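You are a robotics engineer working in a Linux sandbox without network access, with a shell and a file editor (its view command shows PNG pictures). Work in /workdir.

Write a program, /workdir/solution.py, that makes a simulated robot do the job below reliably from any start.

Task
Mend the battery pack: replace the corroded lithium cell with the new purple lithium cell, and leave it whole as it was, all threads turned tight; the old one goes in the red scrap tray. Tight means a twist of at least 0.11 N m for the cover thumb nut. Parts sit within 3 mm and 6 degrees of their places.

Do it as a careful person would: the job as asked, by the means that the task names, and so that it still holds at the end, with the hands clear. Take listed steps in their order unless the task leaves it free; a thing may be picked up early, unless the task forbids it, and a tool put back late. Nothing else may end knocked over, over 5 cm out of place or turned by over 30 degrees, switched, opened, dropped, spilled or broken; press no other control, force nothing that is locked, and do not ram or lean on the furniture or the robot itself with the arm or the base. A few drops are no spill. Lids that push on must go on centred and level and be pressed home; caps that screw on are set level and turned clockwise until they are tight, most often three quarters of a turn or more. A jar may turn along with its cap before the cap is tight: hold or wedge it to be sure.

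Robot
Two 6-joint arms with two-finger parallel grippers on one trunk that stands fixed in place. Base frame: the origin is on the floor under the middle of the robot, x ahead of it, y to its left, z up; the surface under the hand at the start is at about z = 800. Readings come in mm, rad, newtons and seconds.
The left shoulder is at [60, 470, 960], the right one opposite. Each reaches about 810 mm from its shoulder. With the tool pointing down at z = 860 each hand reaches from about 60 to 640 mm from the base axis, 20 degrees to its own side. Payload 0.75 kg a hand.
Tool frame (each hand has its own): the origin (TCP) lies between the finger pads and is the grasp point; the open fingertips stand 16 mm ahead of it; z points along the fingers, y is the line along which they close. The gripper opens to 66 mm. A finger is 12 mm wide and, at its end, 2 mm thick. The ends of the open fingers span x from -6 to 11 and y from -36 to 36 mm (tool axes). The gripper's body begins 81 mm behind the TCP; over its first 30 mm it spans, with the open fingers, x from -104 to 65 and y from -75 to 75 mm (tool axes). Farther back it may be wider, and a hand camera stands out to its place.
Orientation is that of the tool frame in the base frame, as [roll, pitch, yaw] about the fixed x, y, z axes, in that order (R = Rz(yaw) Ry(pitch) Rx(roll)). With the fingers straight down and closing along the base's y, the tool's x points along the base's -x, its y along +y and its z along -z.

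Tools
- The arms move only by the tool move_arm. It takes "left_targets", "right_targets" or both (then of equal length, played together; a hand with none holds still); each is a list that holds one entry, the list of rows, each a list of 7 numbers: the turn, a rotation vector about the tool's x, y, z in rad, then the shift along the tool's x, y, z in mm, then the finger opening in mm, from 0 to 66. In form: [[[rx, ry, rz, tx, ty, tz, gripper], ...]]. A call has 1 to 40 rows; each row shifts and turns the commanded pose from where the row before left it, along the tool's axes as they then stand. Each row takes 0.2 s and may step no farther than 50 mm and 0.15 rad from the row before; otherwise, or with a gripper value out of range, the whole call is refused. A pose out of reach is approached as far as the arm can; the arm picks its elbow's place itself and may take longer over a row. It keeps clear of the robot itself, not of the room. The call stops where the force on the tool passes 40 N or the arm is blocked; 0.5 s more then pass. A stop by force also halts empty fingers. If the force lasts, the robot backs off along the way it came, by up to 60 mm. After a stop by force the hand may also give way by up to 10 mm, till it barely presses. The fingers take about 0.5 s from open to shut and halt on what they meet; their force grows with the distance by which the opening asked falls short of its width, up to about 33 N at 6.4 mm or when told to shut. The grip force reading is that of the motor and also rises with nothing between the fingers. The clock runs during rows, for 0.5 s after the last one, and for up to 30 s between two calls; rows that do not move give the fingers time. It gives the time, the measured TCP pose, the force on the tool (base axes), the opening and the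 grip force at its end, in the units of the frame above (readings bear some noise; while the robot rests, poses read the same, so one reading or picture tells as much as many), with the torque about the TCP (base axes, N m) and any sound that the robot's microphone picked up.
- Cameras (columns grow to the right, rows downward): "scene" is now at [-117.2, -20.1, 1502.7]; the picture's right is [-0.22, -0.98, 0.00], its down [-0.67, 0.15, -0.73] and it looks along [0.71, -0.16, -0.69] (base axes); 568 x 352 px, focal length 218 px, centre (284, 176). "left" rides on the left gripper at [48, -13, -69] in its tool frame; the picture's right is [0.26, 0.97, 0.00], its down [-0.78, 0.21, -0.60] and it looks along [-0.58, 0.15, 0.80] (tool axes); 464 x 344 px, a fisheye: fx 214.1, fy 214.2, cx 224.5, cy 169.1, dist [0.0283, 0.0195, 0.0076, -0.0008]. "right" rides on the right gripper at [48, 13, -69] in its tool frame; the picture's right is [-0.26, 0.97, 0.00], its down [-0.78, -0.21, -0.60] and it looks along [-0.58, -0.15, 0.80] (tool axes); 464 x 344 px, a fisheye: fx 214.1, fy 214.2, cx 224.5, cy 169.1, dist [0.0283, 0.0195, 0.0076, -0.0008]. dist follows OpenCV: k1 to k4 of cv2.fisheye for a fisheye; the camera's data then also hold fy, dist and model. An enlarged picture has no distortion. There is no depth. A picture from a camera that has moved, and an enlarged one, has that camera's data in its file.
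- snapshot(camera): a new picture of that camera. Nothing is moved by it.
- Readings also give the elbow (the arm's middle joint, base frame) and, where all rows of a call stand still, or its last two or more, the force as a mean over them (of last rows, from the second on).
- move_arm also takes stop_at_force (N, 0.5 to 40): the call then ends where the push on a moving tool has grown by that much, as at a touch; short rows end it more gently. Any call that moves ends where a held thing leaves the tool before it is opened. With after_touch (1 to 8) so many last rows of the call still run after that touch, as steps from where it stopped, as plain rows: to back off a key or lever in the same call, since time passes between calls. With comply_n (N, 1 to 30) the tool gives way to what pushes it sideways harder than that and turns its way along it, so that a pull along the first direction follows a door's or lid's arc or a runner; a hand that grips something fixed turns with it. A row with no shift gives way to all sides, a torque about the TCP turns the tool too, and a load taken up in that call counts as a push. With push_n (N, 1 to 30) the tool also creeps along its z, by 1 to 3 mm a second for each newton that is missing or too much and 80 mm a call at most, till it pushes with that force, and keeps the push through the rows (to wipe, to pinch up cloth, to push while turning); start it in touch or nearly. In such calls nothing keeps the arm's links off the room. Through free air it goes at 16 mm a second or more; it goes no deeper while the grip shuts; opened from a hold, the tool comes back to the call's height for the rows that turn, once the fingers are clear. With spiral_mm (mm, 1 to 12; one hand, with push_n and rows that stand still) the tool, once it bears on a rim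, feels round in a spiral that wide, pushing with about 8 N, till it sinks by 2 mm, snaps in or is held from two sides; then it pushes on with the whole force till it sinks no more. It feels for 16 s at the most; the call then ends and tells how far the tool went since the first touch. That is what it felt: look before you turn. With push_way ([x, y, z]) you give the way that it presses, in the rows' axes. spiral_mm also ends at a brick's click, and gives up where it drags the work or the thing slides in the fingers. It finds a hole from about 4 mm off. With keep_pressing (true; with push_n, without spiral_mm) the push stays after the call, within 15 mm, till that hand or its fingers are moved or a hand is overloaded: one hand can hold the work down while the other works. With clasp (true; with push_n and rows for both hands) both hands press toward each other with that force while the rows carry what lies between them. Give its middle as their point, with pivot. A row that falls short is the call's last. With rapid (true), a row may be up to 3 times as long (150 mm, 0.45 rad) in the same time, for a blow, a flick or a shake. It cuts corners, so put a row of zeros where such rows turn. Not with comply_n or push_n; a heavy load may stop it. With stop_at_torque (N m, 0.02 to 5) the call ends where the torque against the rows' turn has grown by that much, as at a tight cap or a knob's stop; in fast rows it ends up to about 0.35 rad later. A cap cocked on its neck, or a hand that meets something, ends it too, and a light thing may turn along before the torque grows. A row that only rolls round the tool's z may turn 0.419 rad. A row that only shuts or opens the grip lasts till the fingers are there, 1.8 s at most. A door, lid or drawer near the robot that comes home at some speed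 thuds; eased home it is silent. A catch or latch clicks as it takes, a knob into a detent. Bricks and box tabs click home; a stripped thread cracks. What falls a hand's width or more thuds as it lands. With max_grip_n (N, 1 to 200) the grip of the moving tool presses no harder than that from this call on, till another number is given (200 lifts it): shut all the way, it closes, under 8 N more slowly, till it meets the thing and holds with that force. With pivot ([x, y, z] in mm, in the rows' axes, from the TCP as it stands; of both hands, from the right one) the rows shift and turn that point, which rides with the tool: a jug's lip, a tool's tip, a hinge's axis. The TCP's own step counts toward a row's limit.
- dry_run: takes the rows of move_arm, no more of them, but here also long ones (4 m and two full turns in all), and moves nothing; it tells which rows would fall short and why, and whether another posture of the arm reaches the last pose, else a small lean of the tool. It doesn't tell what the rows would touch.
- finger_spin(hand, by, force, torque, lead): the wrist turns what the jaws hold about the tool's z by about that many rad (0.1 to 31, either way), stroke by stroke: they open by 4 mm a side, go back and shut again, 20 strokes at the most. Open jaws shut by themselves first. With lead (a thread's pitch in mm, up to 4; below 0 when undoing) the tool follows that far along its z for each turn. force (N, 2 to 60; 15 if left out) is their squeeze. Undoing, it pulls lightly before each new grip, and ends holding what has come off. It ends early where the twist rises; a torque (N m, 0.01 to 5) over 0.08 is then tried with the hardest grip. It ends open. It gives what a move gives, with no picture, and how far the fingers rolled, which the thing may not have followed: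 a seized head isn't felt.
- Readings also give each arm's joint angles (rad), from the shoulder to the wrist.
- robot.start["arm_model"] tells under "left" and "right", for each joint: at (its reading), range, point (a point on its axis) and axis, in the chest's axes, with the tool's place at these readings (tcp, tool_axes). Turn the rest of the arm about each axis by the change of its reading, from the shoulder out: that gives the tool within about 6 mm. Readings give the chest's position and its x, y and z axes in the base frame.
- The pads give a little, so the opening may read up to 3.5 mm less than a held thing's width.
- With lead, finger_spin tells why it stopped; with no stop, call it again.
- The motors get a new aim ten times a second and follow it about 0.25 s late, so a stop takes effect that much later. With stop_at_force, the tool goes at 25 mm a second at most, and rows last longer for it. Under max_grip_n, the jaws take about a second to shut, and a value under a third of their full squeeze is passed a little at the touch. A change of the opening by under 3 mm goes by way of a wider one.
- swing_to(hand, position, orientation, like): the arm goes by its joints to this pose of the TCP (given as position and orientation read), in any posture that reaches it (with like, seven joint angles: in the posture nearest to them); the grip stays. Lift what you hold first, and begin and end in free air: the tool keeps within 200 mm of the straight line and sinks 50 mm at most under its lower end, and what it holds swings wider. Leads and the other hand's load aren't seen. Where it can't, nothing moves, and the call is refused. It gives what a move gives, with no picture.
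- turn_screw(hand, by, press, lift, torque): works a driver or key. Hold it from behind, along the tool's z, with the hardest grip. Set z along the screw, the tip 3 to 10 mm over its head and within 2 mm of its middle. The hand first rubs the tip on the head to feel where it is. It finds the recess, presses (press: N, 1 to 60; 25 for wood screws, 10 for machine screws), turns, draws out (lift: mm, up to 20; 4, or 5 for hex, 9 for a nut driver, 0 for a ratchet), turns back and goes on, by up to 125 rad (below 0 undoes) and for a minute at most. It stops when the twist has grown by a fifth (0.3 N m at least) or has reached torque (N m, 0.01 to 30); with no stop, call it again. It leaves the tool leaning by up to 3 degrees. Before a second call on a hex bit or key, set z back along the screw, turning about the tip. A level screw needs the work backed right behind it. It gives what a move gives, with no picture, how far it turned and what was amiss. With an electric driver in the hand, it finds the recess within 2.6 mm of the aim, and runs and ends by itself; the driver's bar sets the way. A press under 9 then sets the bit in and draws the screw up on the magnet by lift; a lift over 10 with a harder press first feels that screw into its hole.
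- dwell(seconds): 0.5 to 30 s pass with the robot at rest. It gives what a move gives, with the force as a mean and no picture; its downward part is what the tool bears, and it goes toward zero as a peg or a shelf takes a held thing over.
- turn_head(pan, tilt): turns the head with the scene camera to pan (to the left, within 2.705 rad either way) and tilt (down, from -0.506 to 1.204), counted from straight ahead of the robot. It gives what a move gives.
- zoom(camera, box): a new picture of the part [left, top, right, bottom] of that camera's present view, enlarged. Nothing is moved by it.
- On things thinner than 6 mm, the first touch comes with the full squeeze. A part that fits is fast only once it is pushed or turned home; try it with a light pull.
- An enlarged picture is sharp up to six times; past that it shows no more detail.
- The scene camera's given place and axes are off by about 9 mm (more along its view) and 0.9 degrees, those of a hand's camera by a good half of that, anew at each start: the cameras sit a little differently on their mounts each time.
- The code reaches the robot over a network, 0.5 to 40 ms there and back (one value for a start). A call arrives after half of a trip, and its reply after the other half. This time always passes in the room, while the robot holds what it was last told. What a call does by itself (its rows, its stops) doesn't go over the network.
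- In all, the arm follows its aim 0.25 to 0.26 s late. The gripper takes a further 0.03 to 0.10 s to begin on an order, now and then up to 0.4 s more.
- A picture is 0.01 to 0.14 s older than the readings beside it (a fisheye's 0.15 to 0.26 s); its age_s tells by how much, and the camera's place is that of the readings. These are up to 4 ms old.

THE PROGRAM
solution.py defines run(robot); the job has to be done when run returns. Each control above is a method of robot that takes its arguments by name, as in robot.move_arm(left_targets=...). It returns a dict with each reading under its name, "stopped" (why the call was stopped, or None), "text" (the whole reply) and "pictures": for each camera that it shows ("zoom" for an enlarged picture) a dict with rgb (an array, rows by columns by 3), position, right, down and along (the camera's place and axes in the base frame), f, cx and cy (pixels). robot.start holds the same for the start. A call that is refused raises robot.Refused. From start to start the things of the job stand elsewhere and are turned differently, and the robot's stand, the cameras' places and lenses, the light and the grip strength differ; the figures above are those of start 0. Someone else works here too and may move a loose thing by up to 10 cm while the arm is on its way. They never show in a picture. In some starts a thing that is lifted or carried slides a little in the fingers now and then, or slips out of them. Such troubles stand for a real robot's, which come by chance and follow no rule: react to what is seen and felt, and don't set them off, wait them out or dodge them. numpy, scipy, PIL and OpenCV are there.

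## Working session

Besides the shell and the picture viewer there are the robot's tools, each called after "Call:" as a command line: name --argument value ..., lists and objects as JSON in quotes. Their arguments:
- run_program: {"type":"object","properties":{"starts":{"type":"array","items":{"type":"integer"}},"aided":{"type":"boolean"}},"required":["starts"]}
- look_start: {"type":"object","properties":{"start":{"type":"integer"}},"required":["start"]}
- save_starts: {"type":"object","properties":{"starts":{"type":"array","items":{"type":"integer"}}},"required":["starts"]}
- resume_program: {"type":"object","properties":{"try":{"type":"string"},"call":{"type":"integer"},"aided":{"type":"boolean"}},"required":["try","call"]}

Start 0 reads:
t: 0.0
left_position: [304.7, 180.2, 1122.2]
left_orientation: [3.129, -0.009, 3.14]
left_ft_force: [0.9, 0.0, 0.9]
left_wrist_torque: [-0.02, -0.03, 0.02]
left_opening: 65.9
left_grip_force: 0.1
left_joint angles: [0.871, 0.105, 0.0, 1.232, -0.002, 1.82, 0.869]
left_elbow: [118.0, 401.1, 1252.1]
right_position: [340.6, -91.3, 1027.8]
right_orientation: [-3.127, -0.009, -3.138]
right_ft_force: [0.3, -0.2, 0.3]
right_wrist_torque: [0.0, 0.02, -0.01]
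right_opening: 65.9
right_grip_force: 0.0
right_joint angles: [0.934, 0.414, 0.0, 1.101, -0.002, 1.644, 0.93]
right_elbow: [163.8, -328.8, 1211.1]
chest position: [0.2, -0.0, 959.9]
chest axes: [[1.0, -0.0002, 0.0], [0.0002, 1.0, 0.0], [0.0, 0.0, 1.0]]
head pan, tilt: [-0.22, 0.756]
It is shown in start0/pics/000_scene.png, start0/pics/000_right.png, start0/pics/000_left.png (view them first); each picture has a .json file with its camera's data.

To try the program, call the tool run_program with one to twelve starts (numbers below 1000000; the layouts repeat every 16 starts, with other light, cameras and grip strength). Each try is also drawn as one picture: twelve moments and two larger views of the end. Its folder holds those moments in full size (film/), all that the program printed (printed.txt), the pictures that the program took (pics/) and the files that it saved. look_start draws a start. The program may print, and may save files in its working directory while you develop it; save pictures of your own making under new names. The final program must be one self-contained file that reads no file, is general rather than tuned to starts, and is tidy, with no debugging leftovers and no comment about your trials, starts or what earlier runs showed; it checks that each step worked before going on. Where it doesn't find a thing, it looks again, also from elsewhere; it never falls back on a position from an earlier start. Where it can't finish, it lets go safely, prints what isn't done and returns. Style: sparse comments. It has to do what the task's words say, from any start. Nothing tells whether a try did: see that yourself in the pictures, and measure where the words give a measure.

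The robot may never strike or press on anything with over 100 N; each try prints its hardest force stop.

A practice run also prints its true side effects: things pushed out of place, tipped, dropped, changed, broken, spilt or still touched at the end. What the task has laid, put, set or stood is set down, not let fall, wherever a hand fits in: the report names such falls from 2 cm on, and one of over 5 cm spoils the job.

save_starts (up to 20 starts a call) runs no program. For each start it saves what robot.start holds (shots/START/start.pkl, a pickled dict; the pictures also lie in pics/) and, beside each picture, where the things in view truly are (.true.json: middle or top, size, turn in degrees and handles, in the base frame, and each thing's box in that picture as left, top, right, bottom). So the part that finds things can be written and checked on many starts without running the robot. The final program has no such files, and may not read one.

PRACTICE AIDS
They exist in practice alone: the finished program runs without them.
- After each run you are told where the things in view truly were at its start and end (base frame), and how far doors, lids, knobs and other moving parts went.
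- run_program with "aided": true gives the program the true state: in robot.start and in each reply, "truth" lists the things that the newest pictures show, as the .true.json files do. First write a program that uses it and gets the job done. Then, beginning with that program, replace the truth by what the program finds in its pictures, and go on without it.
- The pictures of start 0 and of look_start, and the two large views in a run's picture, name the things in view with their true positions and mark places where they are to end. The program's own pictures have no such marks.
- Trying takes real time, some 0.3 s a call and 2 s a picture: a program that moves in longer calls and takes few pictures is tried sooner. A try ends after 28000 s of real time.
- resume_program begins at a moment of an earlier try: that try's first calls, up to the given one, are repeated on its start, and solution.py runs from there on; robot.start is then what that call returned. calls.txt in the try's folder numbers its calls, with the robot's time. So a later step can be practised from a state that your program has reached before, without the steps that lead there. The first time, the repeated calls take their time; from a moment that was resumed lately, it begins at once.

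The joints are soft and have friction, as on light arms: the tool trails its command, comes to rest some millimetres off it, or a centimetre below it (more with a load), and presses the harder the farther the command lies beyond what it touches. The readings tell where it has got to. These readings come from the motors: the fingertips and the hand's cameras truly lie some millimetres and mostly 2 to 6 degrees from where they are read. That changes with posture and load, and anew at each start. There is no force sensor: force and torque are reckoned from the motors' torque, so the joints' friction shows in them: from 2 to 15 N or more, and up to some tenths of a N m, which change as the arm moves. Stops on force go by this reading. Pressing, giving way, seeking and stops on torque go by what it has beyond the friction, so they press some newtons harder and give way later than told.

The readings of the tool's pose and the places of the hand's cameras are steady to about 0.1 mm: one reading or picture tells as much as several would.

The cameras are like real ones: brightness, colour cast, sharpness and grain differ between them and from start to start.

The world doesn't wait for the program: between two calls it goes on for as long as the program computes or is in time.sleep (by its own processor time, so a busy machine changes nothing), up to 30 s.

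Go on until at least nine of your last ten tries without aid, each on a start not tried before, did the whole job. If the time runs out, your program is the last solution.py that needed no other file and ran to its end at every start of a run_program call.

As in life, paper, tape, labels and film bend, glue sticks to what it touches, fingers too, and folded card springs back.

```bash
cd /workdir; ls -laR . | head -50; cat start0/pics/*.json; nproc; free -g; python3 -c "import cv2, scipy, numpy; print(cv2.__version__, scipy.__version__, numpy.__version__)"; pip list 2>/dev/null
```

```text
.:
total 16
drwxr-xr-x  4 agent agent 4096 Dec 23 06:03 .
drwxr-xr-x 22 root  root  4096 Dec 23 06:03 ..
drwxr-xr-x  2 agent agent 4096 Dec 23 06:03 pics
drwxr-xr-x  3 agent agent 4096 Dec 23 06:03 start0

./pics:
total 8
drwxr-xr-x 2 agent agent 4096 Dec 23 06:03 .
drwxr-xr-x 4 agent agent 4096 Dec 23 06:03 ..

./start0:
total 12
drwxr-xr-x 3 agent agent 4096 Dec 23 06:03 .
drwxr-xr-x 4 agent agent 4096 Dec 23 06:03 ..
drwxr-xr-x 2 agent agent 4096 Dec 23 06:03 pics

./start0/pics:
total 868
drwxr-xr-x 2 agent agent   4096 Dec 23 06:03 .
drwxr-xr-x 3 agent agent   4096 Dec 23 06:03 ..
-rw-r--r-- 1 agent agent    271 Jan  1  1970 000_left.json
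-rw-r--r-- 1 agent agent 275752 Jan  1  1970 000_left.png
-rw-r--r-- 1 agent agent    274 Jan  1  1970 000_right.json
-rw-r--r-- 1 agent agent 263899 Jan  1  1970 000_right.png
-rw-r--r-- 1 agent agent    196 Jan  1  1970 000_scene.json
-rw-r--r-- 1 agent agent 319645 Jan  1  1970 000_scene.png
{"position": [258.4, 167.4, 1192.3], "right": [-0.2544, 0.967, 0.0124], "down": [0.7808, 0.1978, 0.5926], "along": [0.5707, 0.1605, -0.8053], "f": 214.1, "cx": 224.5, "cy": 169.1, "fy": 214.2, "dist": [0.0283, 0.0195, 0.0076, -0.0008], "model": "fisheye", "age_s": 0.236}{"position": [293.3, -78.9, 1097.5], "right": [0.2531, 0.9673, -0.0164], "down": [0.7812, -0.1945, 0.5932], "along": [0.5707, -0.1629, -0.8049], "f": 214.1, "cx": 224.5, "cy": 169.1, "fy": 214.2, "dist": [0.0283, 0.0195, 0.0076, -0.0008], "model": "fisheye", "age_s": 0.192}{"position": [-117.2, -20.1, 1502.7], "right": [-0.2187, -0.9758, 0.0], "down": [-0.6691, 0.15, -0.7279], "along": [0.7102, -0.1592, -0.6857], "f": 218.3, "cx": 284.0, "cy": 176.0, "age_s": 0.024}2
               total        used        free      shared  buff/cache   available
Mem:               3           0           3           0           0           3
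Swap:              0           0           0
4.12.0 1.16.1 2.3.5
```

View /workdir/start0/pics/000_scene.png

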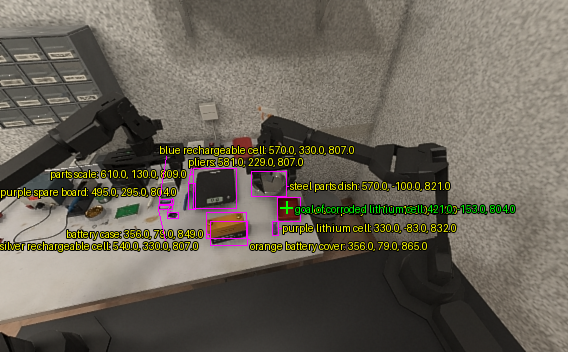

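View /workdir/start0/pics/000_right.png

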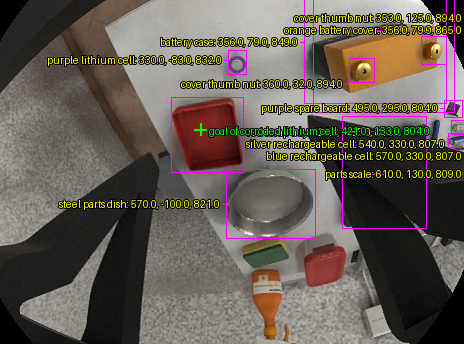

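View /workdir/start0/pics/000_left.png

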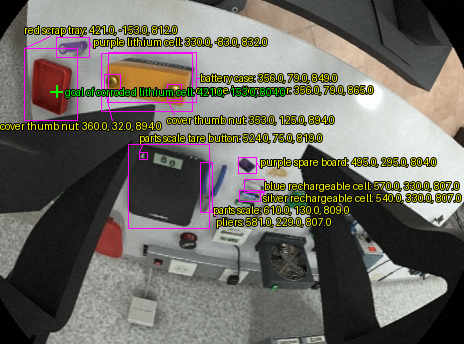

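Call:
save_starts --starts '[0,1,2,3,4,5,6,7,8,9,10,11,12,13,14,15]'

```text
shots/0: start.pkl, pics/000_scene.true.json, pics/000_right.true.json, pics/000_left.true.json
shots/1: start.pkl, pics/000_scene.true.json, pics/000_right.true.json, pics/000_left.true.json
shots/2: start.pkl, pics/000_scene.true.json, pics/000_right.true.json, pics/000_left.true.json
shots/3: start.pkl, pics/000_scene.true.json, pics/000_right.true.json, pics/000_left.true.json
shots/4: start.pkl, pics/000_scene.true.json, pics/000_right.true.json, pics/000_left.true.json
shots/5: start.pkl, pics/000_scene.true.json, pics/000_right.true.json, pics/000_left.true.json
shots/6: start.pkl, pics/000_scene.true.json, pics/000_right.true.json, pics/000_left.true.json
shots/7: start.pkl, pics/000_scene.true.json, pics/000_right.true.json, pics/000_left.true.json
shots/8: start.pkl, pics/000_scene.true.json, pics/000_right.true.json, pics/000_left.true.json
shots/9: start.pkl, pics/000_scene.true.json, pics/000_right.true.json, pics/000_left.true.json
shots/10: start.pkl, pics/000_scene.true.json, pics/000_right.true.json, pics/000_left.true.json
shots/11: start.pkl, pics/000_scene.true.json, pics/000_right.true.json, pics/000_left.true.json
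shots/12: start.pkl, pics/000_scene.true.json, pics/000_right.true.json, pics/000_left.true.json
shots/13: start.pkl, pics/000_scene.true.json, pics/000_right.true.json, pics/000_left.true.json
shots/14: start.pkl, pics/000_scene.true.json, pics/000_right.true.json, pics/000_left.true.json
shots/15: start.pkl, pics/000_scene.true.json, pics/000_right.true.json, pics/000_left.true.json
```

```bash
cd /workdir; ls shots/0 shots/0/pics; python3 -c "
import json,pickle
for c in ['scene','left','right']:
    print(c); 
    d=json.load(open(f'shots/0/pics/000_{c}.true.json'))
    print(json.dumps(d)[:5000])
s=pickle.load(open('shots/0/start.pkl','rb'))
for k,v in s.items():
    if k=='pictures':
        for c,p in v.items(): print(c,{a:(b.shape if a=='rgb' else b) for a,b in p.items()})
    else: print(k,':',v)
"
```

```text
shots/0:
pics
start.pkl

shots/0/pics:
000_left.json
000_left.png
000_left.true.json
000_right.json
000_right.png
000_right.true.json
000_scene.json
000_scene.png
000_scene.true.json
scene
{"time_s": 0.0, "things": [{"name": "battery case", "centre": [356.0, 79.0, 849.0], "size": [122.0, 46.0, 98.0], "yaw": -86.0, "tilt": 0, "foot_top_z": [800.0, 898.0], "box": [210, 221, 247, 245]}, {"name": "purple lithium cell", "centre": [330.0, -83.0, 832.0], "size": [18.0, 18.0, 65.0], "yaw": 130.0, "tilt": 0, "foot_top_z": [800.0, 865.0], "box": [272, 221, 278, 235]}, {"name": "orange battery cover", "centre": [356.0, 79.0, 865.0], "size": [122.0, 46.0, 47.0], "yaw": -86.0, "tilt": 0, "foot_top_z": [842.0, 889.0], "box": [206, 212, 246, 238]}, {"name": "cover thumb nut", "centre": [353.0, 125.0, 894.0], "size": [18.0, 18.0, 11.0], "yaw": -86.0, "tilt": 0, "foot_top_z": [889.0, 900.0]}, {"name": "cover thumb nut", "centre": [360.0, 32.0, 894.0], "size": [18.0, 18.0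, 11.0], "yaw": -86.0, "tilt": 0, "foot_top_z": [889.0, 900.0]}, {"name": "red scrap tray", "top": [421.0, -153.0, 804.0], "size": [94.0, 79.0], "yaw": -9.0}, {"name": "red scrap tray", "centre": [421.0, -153.0, 812.0], "size": [100.0, 85.0, 25.0], "yaw": -9.0, "tilt": 0, "foot_top_z": [800.0, 825.0], "box": [277, 197, 300, 221]}, {"name": "steel parts dish", "centre": [570.0, -100.0, 821.0], "size": [150.0, 146.0, 42.0], "yaw": -90.0, "tilt": 0, "foot_top_z": [800.0, 842.0], "box": [251, 171, 286, 196]}, {"name": "parts scale tare button", "centre": [524.0, 75.0, 819.0], "handles": [[524.0, 75.0, 821.0]], "moves": "slides", "axis": [0.0, 0.0, -1.0], "now": -0.0, "shut_open": [0.0, 2.0]}, {"name": "purple spare board", "centre": [495.0, 295.0, 804.0], "size": [36.0, 22.0, 9.0], "yaw": -113.0, "tilt": 0, "foot_top_z": [800.0, 809.0], "box": [167, 212, 178, 218]}, {"name": "parts scale", "centre": [610.0, 130.0, 809.0], "size": [170.0, 220.0, 18.0], "yaw": -90.0, "tilt": 0, "foot_top_z": [800.0, 818.0], "box": [193, 168, 236, 208]}, {"name": "pliers", "centre": [581.0, 229.0, 807.0], "size": [147.0, 34.0, 13.0], "yaw": 2.0, "tilt": 1, "foot_top_z": [799.0, 814.0], "handles": [[546.0, 234.0, 806.0]], "box": [188, 183, 195, 209]}, {"name": "silver rechargeable cell", "centre": [540.0, 330.0, 807.0], "size": [14.0, 14.0, 50.0], "yaw": 169.0, "tilt": 90, "foot_top_z": [800.0, 813.0], "box": [158, 205, 172, 209]}, {"name": "blue rechargeable cell", "centre": [570.0, 330.0, 807.0], "size": [14.0, 14.0, 50.0], "yaw": 174.0, "tilt": 90, "foot_top_z": [800.0, 813.0], "box": [159, 199, 173, 204]}]}
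left
{"time_s": 0.0, "things": [{"name": "battery case", "centre": [356.0, 79.0, 849.0], "size": [122.0, 46.0, 98.0], "yaw": -86.0, "tilt": 0, "foot_top_z": [800.0, 898.0], "box": [108, 52, 196, 102]}, {"name": "purple lithium cell", "centre": [330.0, -83.0, 832.0], "size": [18.0, 18.0, 65.0], "yaw": 130.0, "tilt": 0, "foot_top_z": [800.0, 865.0], "box": [56, 37, 89, 57]}, {"name": "orange battery cover", "centre": [356.0, 79.0, 865.0], "size": [122.0, 46.0, 47.0], "yaw": -86.0, "tilt": 0, "foot_top_z": [842.0, 889.0], "box": [101, 53, 192, 111]}, {"name": "cover thumb nut", "centre": [353.0, 125.0, 894.0], "size": [18.0, 18.0, 11.0], "yaw": -86.0, "tilt": 0, "foot_top_z": [889.0, 900.0], "box": [167, 84, 181, 99]}, {"name": "cover thumb nut", "centre": [360.0, 32.0, 894.0], "size": [18.0, 18.0, 11.0], "yaw": -86.0, "tilt": 0, "foot_top_z": [889.0, 900.0], "box": [104, 74, 120, 89]}, {"name": "red scrap tray", "top": [421.0, -153.0, 804.0], "size": [94.0, 79.0], "yaw": -9.0}, {"name": "red scrap tray", "centre": [421.0, -153.0, 812.0], "size": [100.0, 85.0, 25.0], "yaw": -9.0, "tilt": 0, "foot_top_z": [800.0, 825.0], "box": [24, 48, 77, 120]}, {"name": "steel parts dish", "centre": [570.0, -100.0, 821.0], "size": [150.0, 146.0, 42.0], "yaw": -90.0, "tilt": 0, "foot_top_z": [800.0, 842.0]}, {"name": "parts scale tare button", "centre": [524.0, 75.0, 819.0], "handles": [[524.0, 75.0, 821.0]], "moves": "slides", "axis": [0.0, 0.0, -1.0], "now": -0.0, "shut_open": [0.0, 2.0], "box": [139, 152, 147, 159]}, {"name": "purple spare board", "centre": [495.0, 295.0, 804.0], "size": [36.0, 22.0, 9.0], "yaw": -113.0, "tilt": 0, "foot_top_z": [800.0, 809.0], "box": [238, 157, 256, 173]}, {"name": "parts scale", "centre": [610.0, 130.0, 809.0], "size": [170.0, 220.0, 18.0], "yaw": -90.0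, "tilt": 0, "foot_top_z": [800.0, 818.0], "box": [128, 144, 209, 228]}, {"name": "pliers", "centre": [581.0, 229.0, 807.0], "size": [147.0, 34.0, 13.0], "yaw": 2.0, "tilt": 1, "foot_top_z": [799.0, 814.0], "handles": [[546.0, 234.0, 806.0]], "box": [200, 162, 212, 212]}, {"name": "silver rechargeable cell", "centre": [540.0, 330.0, 807.0], "size": [14.0, 14.0, 50.0], "yaw": 169.0, "tilt": 90, "foot_top_z": [800.0, 813.0], "box": [244, 179, 264, 192]}, {"name": "blue rechargeable cell", "centre": [570.0, 330.0, 807.0], "size": [14.0, 14.0, 50.0], "yaw": 174.0, "tilt": 90, "foot_top_z": [800.0, 813.0], "box": [239, 190, 260, 201]}]}
right
{"time_s": 0.0, "things": [{"name": "battery case", "centre": [356.0, 79.0, 849.0], "size": [122.0, 46.0, 98.0], "yaw": -86.0, "tilt": 0, "foot_top_z": [800.0, 898.0], "box": [304, -1, 446, 103]}, {"name": "purple lithium cell", "centre": [330.0, -83.0, 832.0], "size": [18.0, 18.0, 65.0], "yaw": 130.0, "tilt": 0, "foot_top_z": [800.0, 865.0], "box": [228, 50, 246, 74]}, {"name": "orange battery cover", "centre": [356.0, 79.0, 865.0], "size": [122.0, 46.0, 47.0], "yaw": -86.0, "tilt": 0, "foot_top_z": [842.0, 889.0], "box": [313, -9, 454, 112]}, {"name": "cover thumb nut", "centre": [353.0, 125.0, 894.0], "size": [18.0, 18.0, 11.0], "yaw": -86.0, "tilt": 0, "foot_top_z": [889.0, 900.0], "box": [421, 36, 446, 64]}, {"name": "cover thumb nut", "centre": [360.0, 32.0, 894.0], "size": [18.0, 18.0, 11.0], "yaw": -86.0, "tilt": 0, "foot_top_z": [889.0, 900.0], "box": [349, 58, 374, 82]}, {"name": "red scrap tray", "top": [421.0, -153.0, 804.0], "size": [94.0, 79.0], "yaw": -9.0}, {"name": "red scrap tray", "centre": [421.0, -153.0, 812.0], "size": [100.0, 85.0, 25.0], "yaw": -9.0, "tilt": 0, "foot_top_z": [800.0, 825.0], "box": [171, 97, 243, 172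]}, {"name": "steel parts dish", "centre": [570.0, -100.0, 821.0], "size": [150.0, 146.0, 42.0], "yaw": -90.0, "tilt": 0, "foot_top_z": [800.0, 842.0], "box": [226, 169, 315, 238]}, {"name": "parts scale tare button", "centre": [524.0, 75.0, 819.0], "handles": [[524.0, 75.0, 821.0]], "moves": "slides", "axis": [0.0, 0.0, -1.0], "now": -0.0, "shut_open": [0.0, 2.0]}, {"name": "purple spare board", "centre": [495.0, 295.0, 804.0], "size": [36.0, 22.0, 9.0], "yaw": -113.0, "tilt": 0, "foot_top_z": [800.0, 809.0], "box": [444, 100, 462, 117]}, {"name": "parts scale", "centre": [610.0, 130.0, 809.0], "size": [170.0, 220.0, 18.0], "yaw": -90.0, "tilt": 0, "foot_top_z": [800.0, 818.0], "box": [342, 116, 426, 228]}, {"name": "pliers", "centre": [581.0, 229.0, 807.0], "size": [147.0, 34.0, 13.0], "yaw": 2.0, "tilt": 1, "foot_top_z": [799.0, 814.0], "handles": [[546.0, 234.0, 806.0]]}, {"name": "silver rechargeable cell", "centre": [540.0, 330.0, 807.0], "size": [14.0, 14.0, 50.0], "yaw": 169.0, "tilt": 90, "foot_top_z": [800.0, 813.0], "box": [451, 120, 472, 134]}, {"name": "blue rechargeable cell", "centre": [570.0, 330.0, 807.0], "size": [14.0, 14.0, 50.0], "yaw": 174.0, "tilt": 90, "foot_top_z": [800.0, 813.0], "box": [448, 133, 468, 147]}]}
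stopped : None
text : t: 0.0
left_position: [304.7, 180.2, 1122.2]
left_orientation: [3.129, -0.009, 3.14]
left_ft_force: [0.9, 0.0, 0.9]
left_wrist_torque: [-0.02, -0.03, 0.02]
left_opening: 65.9
left_grip_force: 0.1
left_joint angles: [0.871, 0.105, 0.0, 1.232, -0.002, 1.82, 0.869]
left_elbow: [118.0, 401.1, 1252.1]
right_position: [340.6, -91.3, 1027.8]
right_orientation: [-3.127, -0.009, -3.138]
right_ft_force: [0.3, -0.2, 0.3]
right_wrist_torque: [0.0, 0.02, -0.01]
right_opening: 65.9
right_grip_force: 0.0
right_joint angles: [0.934, 0.414, 0.0, 1.101, -0.002, 1.644, 0.93]
right_elbow: [163.8, -328.8, 1211.1]
chest position: [0.2, -0.0, 959.9]
chest axes: [[1.0, -0.0002, 0.0], [0.0002, 1.0, 0.0], [0.0, 0.0, 1.0]]
head pan, tilt: [-0.22, 0.756]
t : 0.0
left_position : [304.7, 180.2, 1122.2]
left_orientation : [3.129, -0.009, 3.14]
left_ft_force : [0.9, 0.0, 0.9]
left_wrist_torque : [-0.02, -0.03, 0.02]
left_opening : 65.9
left_grip_force : 0.1
left_joint angles : [0.871, 0.105, 0.0, 1.232, -0.002, 1.82, 0.869]
left_elbow : [118.0, 401.1, 1252.1]
right_position : [340.6, -91.3, 1027.8]
right_orientation : [-3.127, -0.009, -3.138]
right_ft_force : [0.3, -0.2, 0.3]
right_wrist_torque : [0.0, 0.02, -0.01]
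right_opening : 65.9
right_grip_force : 0.0
right_joint angles : [0.934, 0.414, 0.0, 1.101, -0.002, 1.644, 0.93]
right_elbow : [163.8, -328.8, 1211.1]
chest position : [0.2, -0.0, 959.9]
chest axes : [[1.0, -0.0002, 0.0], [0.0002, 1.0, 0.0], [0.0, 0.0, 1.0]]
head pan, tilt : [-0.22, 0.756]
scene {'position': array([-117.2,  -20.1, 1502.7]), 'right': array([-0.2187, -0.9758,  0.    ]), 'down': array([-0.6691,  0.15  , -0.7279]), 'along': array([ 0.7102, -0.1592, -0.6857]), 'f': 218.3, 'cx': 284.0, 'cy': 176.0, 'age_s': 0.024, 'rgb': (352, 568, 3)}
right {'position': array([ 293.3,  -78.9, 1097.5]), 'right': array([ 0.2531,  0.9673, -0.0164]), 'down': array([ 0.7812, -0.1945,  0.5932]), 'along': array([ 0.5707, -0.1629, -0.8049]), 'f': 214.1, 'cx': 224.5, 'cy': 169.1, 'fy': 214.2, 'dist': array([ 0.0283,  0.0195,  0.0076, -0.0008]), 'model': 'fisheye', 'age_s': 0.192, 'rgb': (344, 464, 3)}
left {'position': array([ 258.4,  167.4, 1192.3]), 'right': array([-0.2544,  0.967 ,  0.0124]), 'down': array([0.7808, 0.1978, 0.5926]), 'along': array([ 0.5707,  0.1605, -0.8053]), 'f': 214.1, 'cx': 224.5, 'cy': 169.1, 'fy': 214.2, 'dist': array([ 0.0283,  0.0195,  0.0076, -0.0008]), 'model': 'fisheye', 'age_s': 0.236, 'rgb': (344, 464, 3)}
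arm_model : {'left': {'at': [0.87057, 0.10402, 0.0, 1.23185, -0.00105, 1.82038, 0.86848], 'range': [[-3.05433, 3.05433], [-1.81514, 1.22173], [0.0, 0.0], [0.03491, 3.10669], [-3.05433, 3.05433], [-1.8326, 2.19911], [-3.05433, 3.05433]], 'point': [[60.0, 470.0, -48.1], [60.0, 470.0, 0.0], [60.0, 470.0, 0.0], [118.2, 400.9, 292.2], [243.5, 252.2, 338.8], [306.2, 177.8, 362.1], [305.3, 179.0, 257.3]], 'axis': [[0.0, 0.0, -1.0], [0.7647, 0.6443, 0.0], [0.0, 0.0, 0.0], [0.7647, 0.6443, 0.0], [-0.6266, 0.7437, -0.2328], [0.7646, 0.6445, 0.001], [0.0087, -0.0118, 0.9999]], 'slides': [False, False, False, False, False, False, False], 'tcp': [304.5, 180.1, 162.3], 'tool_axes': [[-1.0, 0.001, 0.0079], [0.0011, 0.9999, 0.0118], [-0.0079, 0.0118, -0.9999]]}, 'right': {'at': [0.93375, 0.41364, 0.0, 1.1006, -0.00087, 1.64393, 0.92974], 'range': [[-3.05433, 3.05433], [-1.81514, 1.22173], [0.0, 0.0], [0.03491, 3.10669], [-3.05433, 3.05433], [-1.8326, 2.19911], [-3.05433, 3.05433]], 'point': [[60.0, -470.0, -48.0], [60.0, -470.0, 0.0], [60.0, -470.0, 0.0], [164.2, -329.2, 250.8], [282.9, -168.7, 262.1], [342.3, -88.5, 267.7], [341.4, -89.9, 163.0]], 'axis': [[0.0, 0.0, 1.0], [-0.8039, 0.5948, 0.0], [0.0, 0.0, 0.0], [-0.8039, 0.5948, 0.0], [0.5939, 0.8026, 0.0565], [-0.8038, 0.5949, -0.0009], [-0.0091, -0.0138, -0.9999]], 'slides': [False, False, False, False, False, False, False], 'tcp': [340.6, -91.2, 68.0], 'tool_axes': [[-1.0, -0.0031, 0.0084], [-0.0032, 0.9999, -0.0138], [-0.0083, -0.0138, -0.9999]]}}
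```

```bash
cd /workdir; cat > tab.py <<'E'
import json,pickle,sys
for s in range(16):
    T={}
    for c in ['scene','left','right']:
        d=json.load(open(f'shots/{s}/pics/000_{c}.true.json'))
        for t in d['things']:
            if 'centre' in t: T[(t['name'],tuple(t['centre']))]=t
    st=pickle.load(open(f'shots/{s}/start.pkl','rb'))
    print('---',s,st['left_position'],st['left_orientation'],st['right_position'],st['right_orientation'],st['chest position'],st['head pan, tilt'])
    for (n,c),t in T.items():
        print('   ',n,c,t.get('size'),t.get('yaw'),t.get('tilt'),t.get('foot_top_z'))
E
python3 tab.py | grep -v -E "rechargeable|tare|pliers|spare board"
```

```text
--- 0 [304.7, 180.2, 1122.2] [3.129, -0.009, 3.14] [340.6, -91.3, 1027.8] [-3.127, -0.009, -3.138] [0.2, -0.0, 959.9] [-0.22, 0.756]
    battery case (356.0, 79.0, 849.0) [122.0, 46.0, 98.0] -86.0 0 [800.0, 898.0]
    purple lithium cell (330.0, -83.0, 832.0) [18.0, 18.0, 65.0] 130.0 0 [800.0, 865.0]
    orange battery cover (356.0, 79.0, 865.0) [122.0, 46.0, 47.0] -86.0 0 [842.0, 889.0]
    cover thumb nut (353.0, 125.0, 894.0) [18.0, 18.0, 11.0] -86.0 0 [889.0, 900.0]
    cover thumb nut (360.0, 32.0, 894.0) [18.0, 18.0, 11.0] -86.0 0 [889.0, 900.0]
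    red scrap tray (421.0, -153.0, 812.0) [100.0, 85.0, 25.0] -9.0 0 [800.0, 825.0]
    steel parts dish (570.0, -100.0, 821.0) [150.0, 146.0, 42.0] -90.0 0 [800.0, 842.0]
    parts scale (610.0, 130.0, 809.0) [170.0, 220.0, 18.0] -90.0 0 [800.0, 818.0]
--- 1 [309.9, 170.7, 1054.3] [3.13, -0.009, 3.14] [274.2, -89.3, 1054.9] [-3.129, -0.007, -3.136] [-0.1, -0.0, 960.0] [0.274, 0.866]
    battery case (414.0, 64.0, 849.0) [122.0, 46.0, 98.0] -45.0 0 [800.0, 898.0]
    purple lithium cell (510.0, -42.0, 832.0) [18.0, 18.0, 65.0] 21.0 0 [800.0, 865.0]
    orange battery cover (414.0, 64.0, 865.0) [122.0, 46.0, 47.0] -45.0 0 [842.0, 889.0]
    cover thumb nut (381.0, 98.0, 894.0) [18.0, 18.0, 11.0] -45.0 0 [889.0, 900.0]
    cover thumb nut (447.0, 31.0, 894.0) [18.0, 18.0, 11.0] -45.0 0 [889.0, 900.0]
    red scrap tray (410.0, -65.0, 812.0) [100.0, 85.0, 25.0] -90.0 0 [800.0, 825.0]
--- 2 [295.7, 195.0, 1094.4] [3.129, -0.009, 3.14] [348.3, -55.9, 1028.1] [-3.128, -0.009, -3.136] [0.0, -0.1, 959.9] [-0.145, 1.026]
    battery case (417.0, 147.0, 849.0) [122.0, 46.0, 98.0] -126.0 0 [800.0, 898.0]
    purple lithium cell (450.0, 44.0, 832.0) [18.0, 18.0, 65.0] -66.0 0 [800.0, 865.0]
    orange battery cover (417.0, 147.0, 865.0) [122.0, 46.0, 47.0] -126.0 0 [842.0, 889.0]
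    cover thumb nut (445.0, 185.0, 894.0) [18.0, 18.0, 11.0] -126.0 0 [889.0, 900.0]
    cover thumb nut (390.0, 109.0, 894.0) [18.0, 18.0, 11.0] -126.0 0 [889.0, 900.0]
    red scrap tray (410.0, -65.0, 812.0) [100.0, 85.0, 25.0] -90.0 0 [800.0, 825.0]
    steel parts dish (670.0, 0.0, 821.0) [150.0, 146.0, 42.0] -90.0 0 [800.0, 842.0]
--- 3 [310.2, 169.6, 1055.1] [3.13, -0.009, 3.14] [337.4, -100.7, 1028.0] [-3.127, -0.009, -3.138] [0.0, -0.1, 960.0] [0.358, 0.826]
    battery case (480.0, 101.0, 849.0) [122.0, 46.0, 98.0] -71.0 0 [800.0, 898.0]
    purple lithium cell (485.0, -22.0, 832.0) [18.0, 18.0, 65.0] 144.0 0 [800.0, 865.0]
    orange battery cover (480.0, 101.0, 865.0) [122.0, 46.0, 47.0] -71.0 0 [842.0, 889.0]
    cover thumb nut (465.0, 145.0, 894.0) [18.0, 18.0, 11.0] -71.0 0 [889.0, 900.0]
    cover thumb nut (494.0, 56.0, 894.0) [18.0, 18.0, 11.0] -71.0 0 [889.0, 900.0]
    red scrap tray (348.0, -66.0, 812.0) [100.0, 85.0, 25.0] 33.0 0 [800.0, 825.0]
    steel parts dish (620.0, -50.0, 821.0) [150.0, 146.0, 42.0] -90.0 0 [800.0, 842.0]
    parts scale (660.0, 180.0, 809.0) [170.0, 220.0, 18.0] -90.0 0 [800.0, 818.0]
--- 4 [347.2, 58.8, 1027.6] [3.128, -0.01, 3.136] [300.6, -185.5, 1098.6] [-3.131, -0.011, -3.138] [0.2, -0.1, 960.0] [0.023, 1.093]
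    battery case (419.0, -77.0, 849.0) [122.0, 46.0, 98.0] -99.0 0 [800.0, 898.0]
    purple lithium cell (388.0, -175.0, 832.0) [18.0, 18.0, 65.0] -150.0 0 [800.0, 865.0]
    orange battery cover (419.0, -77.0, 865.0) [122.0, 46.0, 47.0] -99.0 0 [842.0, 889.0]
    cover thumb nut (412.0, -124.0, 894.0) [18.0, 18.0, 11.0] -99.0 0 [889.0, 900.0]
    red scrap tray (310.0, -165.0, 812.0) [100.0, 85.0, 25.0] -90.0 0 [800.0, 825.0]
    parts scale (610.0, 130.0, 809.0) [170.0, 220.0, 18.0] -90.0 0 [800.0, 818.0]
    steel parts dish (570.0, -100.0, 821.0) [150.0, 146.0, 42.0] -90.0 0 [800.0, 842.0]
--- 5 [316.8, 156.7, 1029.3] [3.129, -0.009, 3.14] [334.0, -111.9, 1028.7] [-3.129, -0.009, -3.138] [0.1, -0.1, 960.1] [-0.01, 0.984]
    battery case (410.0, 46.0, 849.0) [122.0, 46.0, 98.0] -123.0 0 [800.0, 898.0]
    purple lithium cell (432.0, -180.0, 832.0) [18.0, 18.0, 65.0] -22.0 0 [800.0, 865.0]
    orange battery cover (410.0, 46.0, 865.0) [122.0, 46.0, 47.0] -123.0 0 [842.0, 889.0]
    cover thumb nut (435.0, 85.0, 894.0) [18.0, 18.0, 11.0] -123.0 0 [889.0, 900.0]
    cover thumb nut (384.0, 6.0, 894.0) [18.0, 18.0, 11.0] -123.0 0 [889.0, 900.0]
    red scrap tray (320.0, -90.0, 812.0) [100.0, 85.0, 25.0] 86.0 0 [800.0, 825.0]
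    steel parts dish (570.0, -100.0, 821.0) [150.0, 146.0, 42.0] -90.0 0 [800.0, 842.0]
    parts scale (610.0, 130.0, 809.0) [170.0, 220.0, 18.0] -90.0 0 [800.0, 818.0]
    flux pen (604.0, 387.0, 807.0) [16.0, 14.0, 121.0] -97.0 90 [797.0, 816.0]
--- 6 [318.2, 153.2, 1029.4] [3.131, -0.009, 3.138] [310.1, -169.6, 1117.6] [-3.131, -0.005, -3.14] [0.1, 0.1, 960.0] [0.3, 1.131]
    battery case (291.0, 28.0, 849.0) [122.0, 46.0, 98.0] -80.0 0 [800.0, 898.0]
    purple lithium cell (389.0, -114.0, 832.0) [18.0, 18.0, 65.0] 85.0 0 [800.0, 865.0]
    orange battery cover (291.0, 28.0, 865.0) [122.0, 46.0, 47.0] -80.0 0 [842.0, 889.0]
    cover thumb nut (283.0, 75.0, 894.0) [18.0, 18.0, 11.0] -80.0 0 [889.0, 900.0]
    cover thumb nut (299.0, -18.0, 894.0) [18.0, 18.0, 11.0] -80.0 0 [889.0, 900.0]
    red scrap tray (292.0, -115.0, 812.0) [100.0, 85.0, 25.0] -21.0 0 [800.0, 825.0]
    parts scale (610.0, 130.0, 809.0) [170.0, 220.0, 18.0] -90.0 0 [800.0, 818.0]
    steel parts dish (570.0, -100.0, 821.0) [150.0, 146.0, 42.0] -90.0 0 [800.0, 842.0]
    flux pen (604.0, 387.0, 807.0) [16.0, 14.0, 121.0] -97.0 90 [797.0, 816.0]
--- 7 [340.6, 92.4, 1028.7] [3.128, -0.009, 3.136] [259.8, -125.6, 1105.7] [-3.131, -0.008, -3.138] [-0.1, -0.1, 960.1] [0.267, 1.098]
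    battery case (289.0, 10.0, 849.0) [122.0, 46.0, 98.0] -80.0 0 [800.0, 898.0]
    purple lithium cell (441.0, -70.0, 832.0) [18.0, 18.0, 65.0] 52.0 0 [800.0, 865.0]
    orange battery cover (289.0, 10.0, 865.0) [122.0, 46.0, 47.0] -80.0 0 [842.0, 889.0]
    cover thumb nut (281.0, 56.0, 894.0) [18.0, 18.0, 11.0] -80.0 0 [889.0, 900.0]
    cover thumb nut (297.0, -37.0, 894.0) [18.0, 18.0, 11.0] -80.0 0 [889.0, 900.0]
    red scrap tray (414.0, -226.0, 812.0) [100.0, 85.0, 25.0] 24.0 0 [800.0, 825.0]
    parts scale (610.0, 30.0, 809.0) [170.0, 220.0, 18.0] -90.0 0 [800.0, 818.0]
    flux pen (604.0, 287.0, 807.0) [16.0, 14.0, 121.0] -97.0 90 [797.0, 816.0]
    circuit board with a cold joint (550.0, 370.0, 806.0) [80.0, 55.0, 12.0] -84.0 0 [800.0, 812.0]
    steel parts dish (570.0, -200.0, 821.0) [150.0, 146.0, 42.0] -90.0 0 [800.0, 842.0]
--- 8 [359.6, 211.5, 1029.3] [3.133, -0.012, 3.138] [320.0, -148.1, 1029.3] [-3.131, -0.009, -3.136] [-0.0, 0.1, 960.0] [-0.311, 0.969]
    battery case (369.0, 48.0, 849.0) [122.0, 46.0, 98.0] -110.0 0 [800.0, 898.0]
    purple lithium cell (462.0, 64.0, 832.0) [18.0, 18.0, 65.0] 10.0 0 [800.0, 865.0]
    orange battery cover (369.0, 48.0, 865.0) [122.0, 46.0, 47.0] -110.0 0 [842.0, 889.0]
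    cover thumb nut (384.0, 92.0, 894.0) [18.0, 18.0, 11.0] -110.0 0 [889.0, 900.0]
    cover thumb nut (353.0, 3.0, 894.0) [18.0, 18.0, 11.0] -110.0 0 [889.0, 900.0]
    red scrap tray (310.0, -165.0, 812.0) [100.0, 85.0, 25.0] -90.0 0 [800.0, 825.0]
    steel parts dish (570.0, -100.0, 821.0) [150.0, 146.0, 42.0] -90.0 0 [800.0, 842.0]
    parts scale (610.0, 130.0, 809.0) [170.0, 220.0, 18.0] -90.0 0 [800.0, 818.0]
    flux pen (604.0, 387.0, 807.0) [16.0, 14.0, 121.0] -97.0 90 [797.0, 816.0]
    circuit board with a cold joint (550.0, 470.0, 806.0) [80.0, 55.0, 12.0] -84.0 0 [800.0, 812.0]
--- 9 [316.0, 157.1, 1028.5] [3.129, -0.01, 3.138] [339.6, -93.4, 1027.9] [-3.126, -0.009, -3.138] [-0.1, 0.1, 959.9] [-0.276, 1.141]
    battery case (318.0, 51.0, 849.0) [122.0, 46.0, 98.0] -57.0 0 [800.0, 898.0]
    purple lithium cell (383.0, -41.0, 832.0) [18.0, 18.0, 65.0] 142.0 0 [800.0, 865.0]
    orange battery cover (318.0, 51.0, 865.0) [122.0, 46.0, 47.0] -57.0 0 [842.0, 889.0]
    cover thumb nut (292.0, 91.0, 894.0) [18.0, 18.0, 11.0] -57.0 0 [889.0, 900.0]
    cover thumb nut (343.0, 12.0, 894.0) [18.0, 18.0, 11.0] -57.0 0 [889.0, 900.0]
    red scrap tray (362.0, -148.0, 812.0) [100.0, 85.0, 25.0] 91.0 0 [800.0, 825.0]
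    steel parts dish (570.0, -100.0, 821.0) [150.0, 146.0, 42.0] -90.0 0 [800.0, 842.0]
    parts scale (610.0, 130.0, 809.0) [170.0, 220.0, 18.0] -90.0 0 [800.0, 818.0]
    flux pen (604.0, 387.0, 807.0) [16.0, 14.0, 121.0] -97.0 90 [797.0, 816.0]
    circuit board with a cold joint (550.0, 470.0, 806.0) [80.0, 55.0, 12.0] -84.0 0 [800.0, 812.0]
--- 10 [283.5, 53.2, 1050.2] [3.128, -0.009, 3.137] [333.7, -335.4, 1056.3] [-3.133, -0.011, -3.14] [-0.0, 0.1, 960.0] [-0.302, 1.021]
    battery case (444.0, -121.0, 849.0) [122.0, 46.0, 98.0] -89.0 0 [800.0, 898.0]
    purple lithium cell (325.0, -87.0, 832.0) [18.0, 18.0, 65.0] -143.0 0 [800.0, 865.0]
    orange battery cover (444.0, -121.0, 865.0) [122.0, 46.0, 47.0] -89.0 0 [842.0, 889.0]
    cover thumb nut (443.0, -74.0, 894.0) [18.0, 18.0, 11.0] -89.0 0 [889.0, 900.0]
    red scrap tray (293.0, -205.0, 812.0) [100.0, 85.0, 25.0] 88.0 0 [800.0, 825.0]
    steel parts dish (570.0, -200.0, 821.0) [150.0, 146.0, 42.0] -90.0 0 [800.0, 842.0]
    parts scale (610.0, 30.0, 809.0) [170.0, 220.0, 18.0] -90.0 0 [800.0, 818.0]
--- 11 [344.7, 492.9, 1095.9] [3.14, -0.012, 3.142] [395.7, -470.5, 1035.6] [-3.139, -0.012, -3.14] [-0.1, -0.2, 959.9] [0.4, 1.117]
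    battery case (300.0, 198.0, 849.0) [122.0, 46.0, 98.0] -79.0 0 [800.0, 898.0]
    purple lithium cell (269.0, 76.0, 832.0) [18.0, 18.0, 65.0] 1.0 0 [800.0, 865.0]
    orange battery cover (300.0, 198.0, 865.0) [122.0, 46.0, 47.0] -79.0 0 [842.0, 889.0]
    cover thumb nut (291.0, 244.0, 894.0) [18.0, 18.0, 11.0] -79.0 0 [889.0, 900.0]
    cover thumb nut (309.0, 151.0, 894.0) [18.0, 18.0, 11.0] -79.0 0 [889.0, 900.0]
    circuit board with a cold joint (550.0, 520.0, 806.0) [80.0, 55.0, 12.0] -84.0 0 [800.0, 812.0]
    brass wool tip cleaner (560.0, 635.0, 814.0) [62.0, 60.0, 29.0] -90.0 0 [800.0, 829.0]
    flux pen (604.0, 437.0, 807.0) [16.0, 14.0, 121.0] -97.0 90 [797.0, 816.0]
    fume fan switch (729.0, 500.0, 958.0) None None None None
    solder reel (645.0, 635.0, 813.0) [52.0, 52.0, 26.0] -77.0 0 [800.0, 826.0]
--- 12 [371.0, 307.4, 1051.1] [3.138, -0.012, 3.14] [288.3, 9.4, 1027.1] [-3.124, -0.009, -3.138] [0.1, -0.0, 960.0] [0.265, 1.063]
    battery case (322.0, 161.0, 849.0) [122.0, 46.0, 98.0] -95.0 0 [800.0, 898.0]
    purple lithium cell (413.0, 71.0, 832.0) [18.0, 18.0, 65.0] 27.0 0 [800.0, 865.0]
    orange battery cover (322.0, 161.0, 865.0) [122.0, 46.0, 47.0] -95.0 0 [842.0, 889.0]
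    cover thumb nut (326.0, 208.0, 894.0) [18.0, 18.0, 11.0] -95.0 0 [889.0, 900.0]
    cover thumb nut (318.0, 114.0, 894.0) [18.0, 18.0, 11.0] -95.0 0 [889.0, 900.0]
    red scrap tray (319.0, -94.0, 812.0) [100.0, 85.0, 25.0] 25.0 0 [800.0, 825.0]
    circuit board with a cold joint (550.0, 470.0, 806.0) [80.0, 55.0, 12.0] -84.0 0 [800.0, 812.0]
    flux pen (604.0, 387.0, 807.0) [16.0, 14.0, 121.0] -97.0 90 [797.0, 816.0]
    steel parts dish (570.0, -100.0, 821.0) [150.0, 146.0, 42.0] -90.0 0 [800.0, 842.0]
--- 13 [397.4, 228.1, 1029.3] [3.132, -0.012, 3.139] [280.0, -68.9, 1050.1] [-3.13, -0.005, -3.14] [0.1, -0.1, 960.0] [0.068, 0.836]
    battery case (447.0, 150.0, 849.0) [122.0, 46.0, 98.0] -45.0 0 [800.0, 898.0]
    purple lithium cell (497.0, -59.0, 832.0) [18.0, 18.0, 65.0] 101.0 0 [800.0, 865.0]
    orange battery cover (447.0, 150.0, 865.0) [122.0, 46.0, 47.0] -45.0 0 [842.0, 889.0]
    cover thumb nut (414.0, 183.0, 894.0) [18.0, 18.0, 11.0] -45.0 0 [889.0, 900.0]
    red scrap tray (383.0, -60.0, 812.0) [100.0, 85.0, 25.0] 121.0 0 [800.0, 825.0]
    parts scale (660.0, 130.0, 809.0) [170.0, 220.0, 18.0] -90.0 0 [800.0, 818.0]
    flux pen (654.0, 387.0, 807.0) [16.0, 14.0, 121.0] -97.0 90 [797.0, 816.0]
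    circuit board with a cold joint (600.0, 470.0, 806.0) [80.0, 55.0, 12.0] -84.0 0 [800.0, 812.0]
    steel parts dish (620.0, -100.0, 821.0) [150.0, 146.0, 42.0] -90.0 0 [800.0, 842.0]
--- 14 [276.4, 84.4, 1081.1] [3.128, -0.005, 3.138] [318.0, -153.3, 1029.2] [-3.129, -0.009, -3.136] [0.0, -0.1, 960.1] [-0.356, 1.042]
    battery case (429.0, -8.0, 849.0) [122.0, 46.0, 98.0] -88.0 0 [800.0, 898.0]
    purple lithium cell (344.0, -122.0, 832.0) [18.0, 18.0, 65.0] 130.0 0 [800.0, 865.0]
    orange battery cover (429.0, -8.0, 865.0) [122.0, 46.0, 47.0] -88.0 0 [842.0, 889.0]
    cover thumb nut (427.0, 39.0, 894.0) [18.0, 18.0, 11.0] -88.0 0 [889.0, 900.0]
    cover thumb nut (431.0, -55.0, 894.0) [18.0, 18.0, 11.0] -88.0 0 [889.0, 900.0]
    red scrap tray (433.0, -183.0, 812.0) [100.0, 85.0, 25.0] 15.0 0 [800.0, 825.0]
    steel parts dish (620.0, -150.0, 821.0) [150.0, 146.0, 42.0] -90.0 0 [800.0, 842.0]
--- 15 [342.6, 83.2, 1028.3] [3.128, -0.01, 3.138] [300.7, -185.8, 1086.4] [-3.131, -0.008, -3.138] [-0.2, 0.2, 960.1] [-0.244, 0.826]
    battery case (362.0, -10.0, 849.0) [122.0, 46.0, 98.0] -35.0 0 [800.0, 898.0]
    purple lithium cell (455.0, -117.0, 832.0) [18.0, 18.0, 65.0] -90.0 0 [800.0, 865.0]
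    orange battery cover (362.0, -10.0, 865.0) [122.0, 46.0, 47.0] -35.0 0 [842.0, 889.0]
    cover thumb nut (324.0, 17.0, 894.0) [18.0, 18.0, 11.0] -35.0 0 [889.0, 900.0]
    cover thumb nut (400.0, -37.0, 894.0) [18.0, 18.0, 11.0] -35.0 0 [889.0, 900.0]
    red scrap tray (365.0, -145.0, 812.0) [100.0, 85.0, 25.0] 58.0 0 [800.0, 825.0]
    parts scale (610.0, 80.0, 809.0) [170.0, 220.0, 18.0] -90.0 0 [800.0, 818.0]
    steel parts dish (570.0, -150.0, 821.0) [150.0, 146.0, 42.0] -90.0 0 [800.0, 842.0]
    flux pen (604.0, 337.0, 807.0) [16.0, 14.0, 121.0] -97.0 90 [797.0, 816.0]
```

```bash
cd /workdir; cat > mont.py <<'E'
import pickle,numpy as np,cv2
ims=[]
for s in range(16):
    st=pickle.load(open(f'shots/{s}/start.pkl','rb'))
    im=st['pictures']['scene']['rgb'].copy()
    cv2.putText(im,str(s),(5,20),0,0.7,(255,255,0),2)
    ims.append(im)
for k in range(2):
    m=np.vstack([np.hstack(ims[k*8+i*3:k*8+i*3+3] if i<2 else ims[k*8+6:k*8+8]+[np.zeros_like(ims[0])]) for i in range(3)])
    cv2.imwrite(f'pics/m{k}.png',m[:,:,::-1])
E
python3 mont.py
```

```text
(no output)
```

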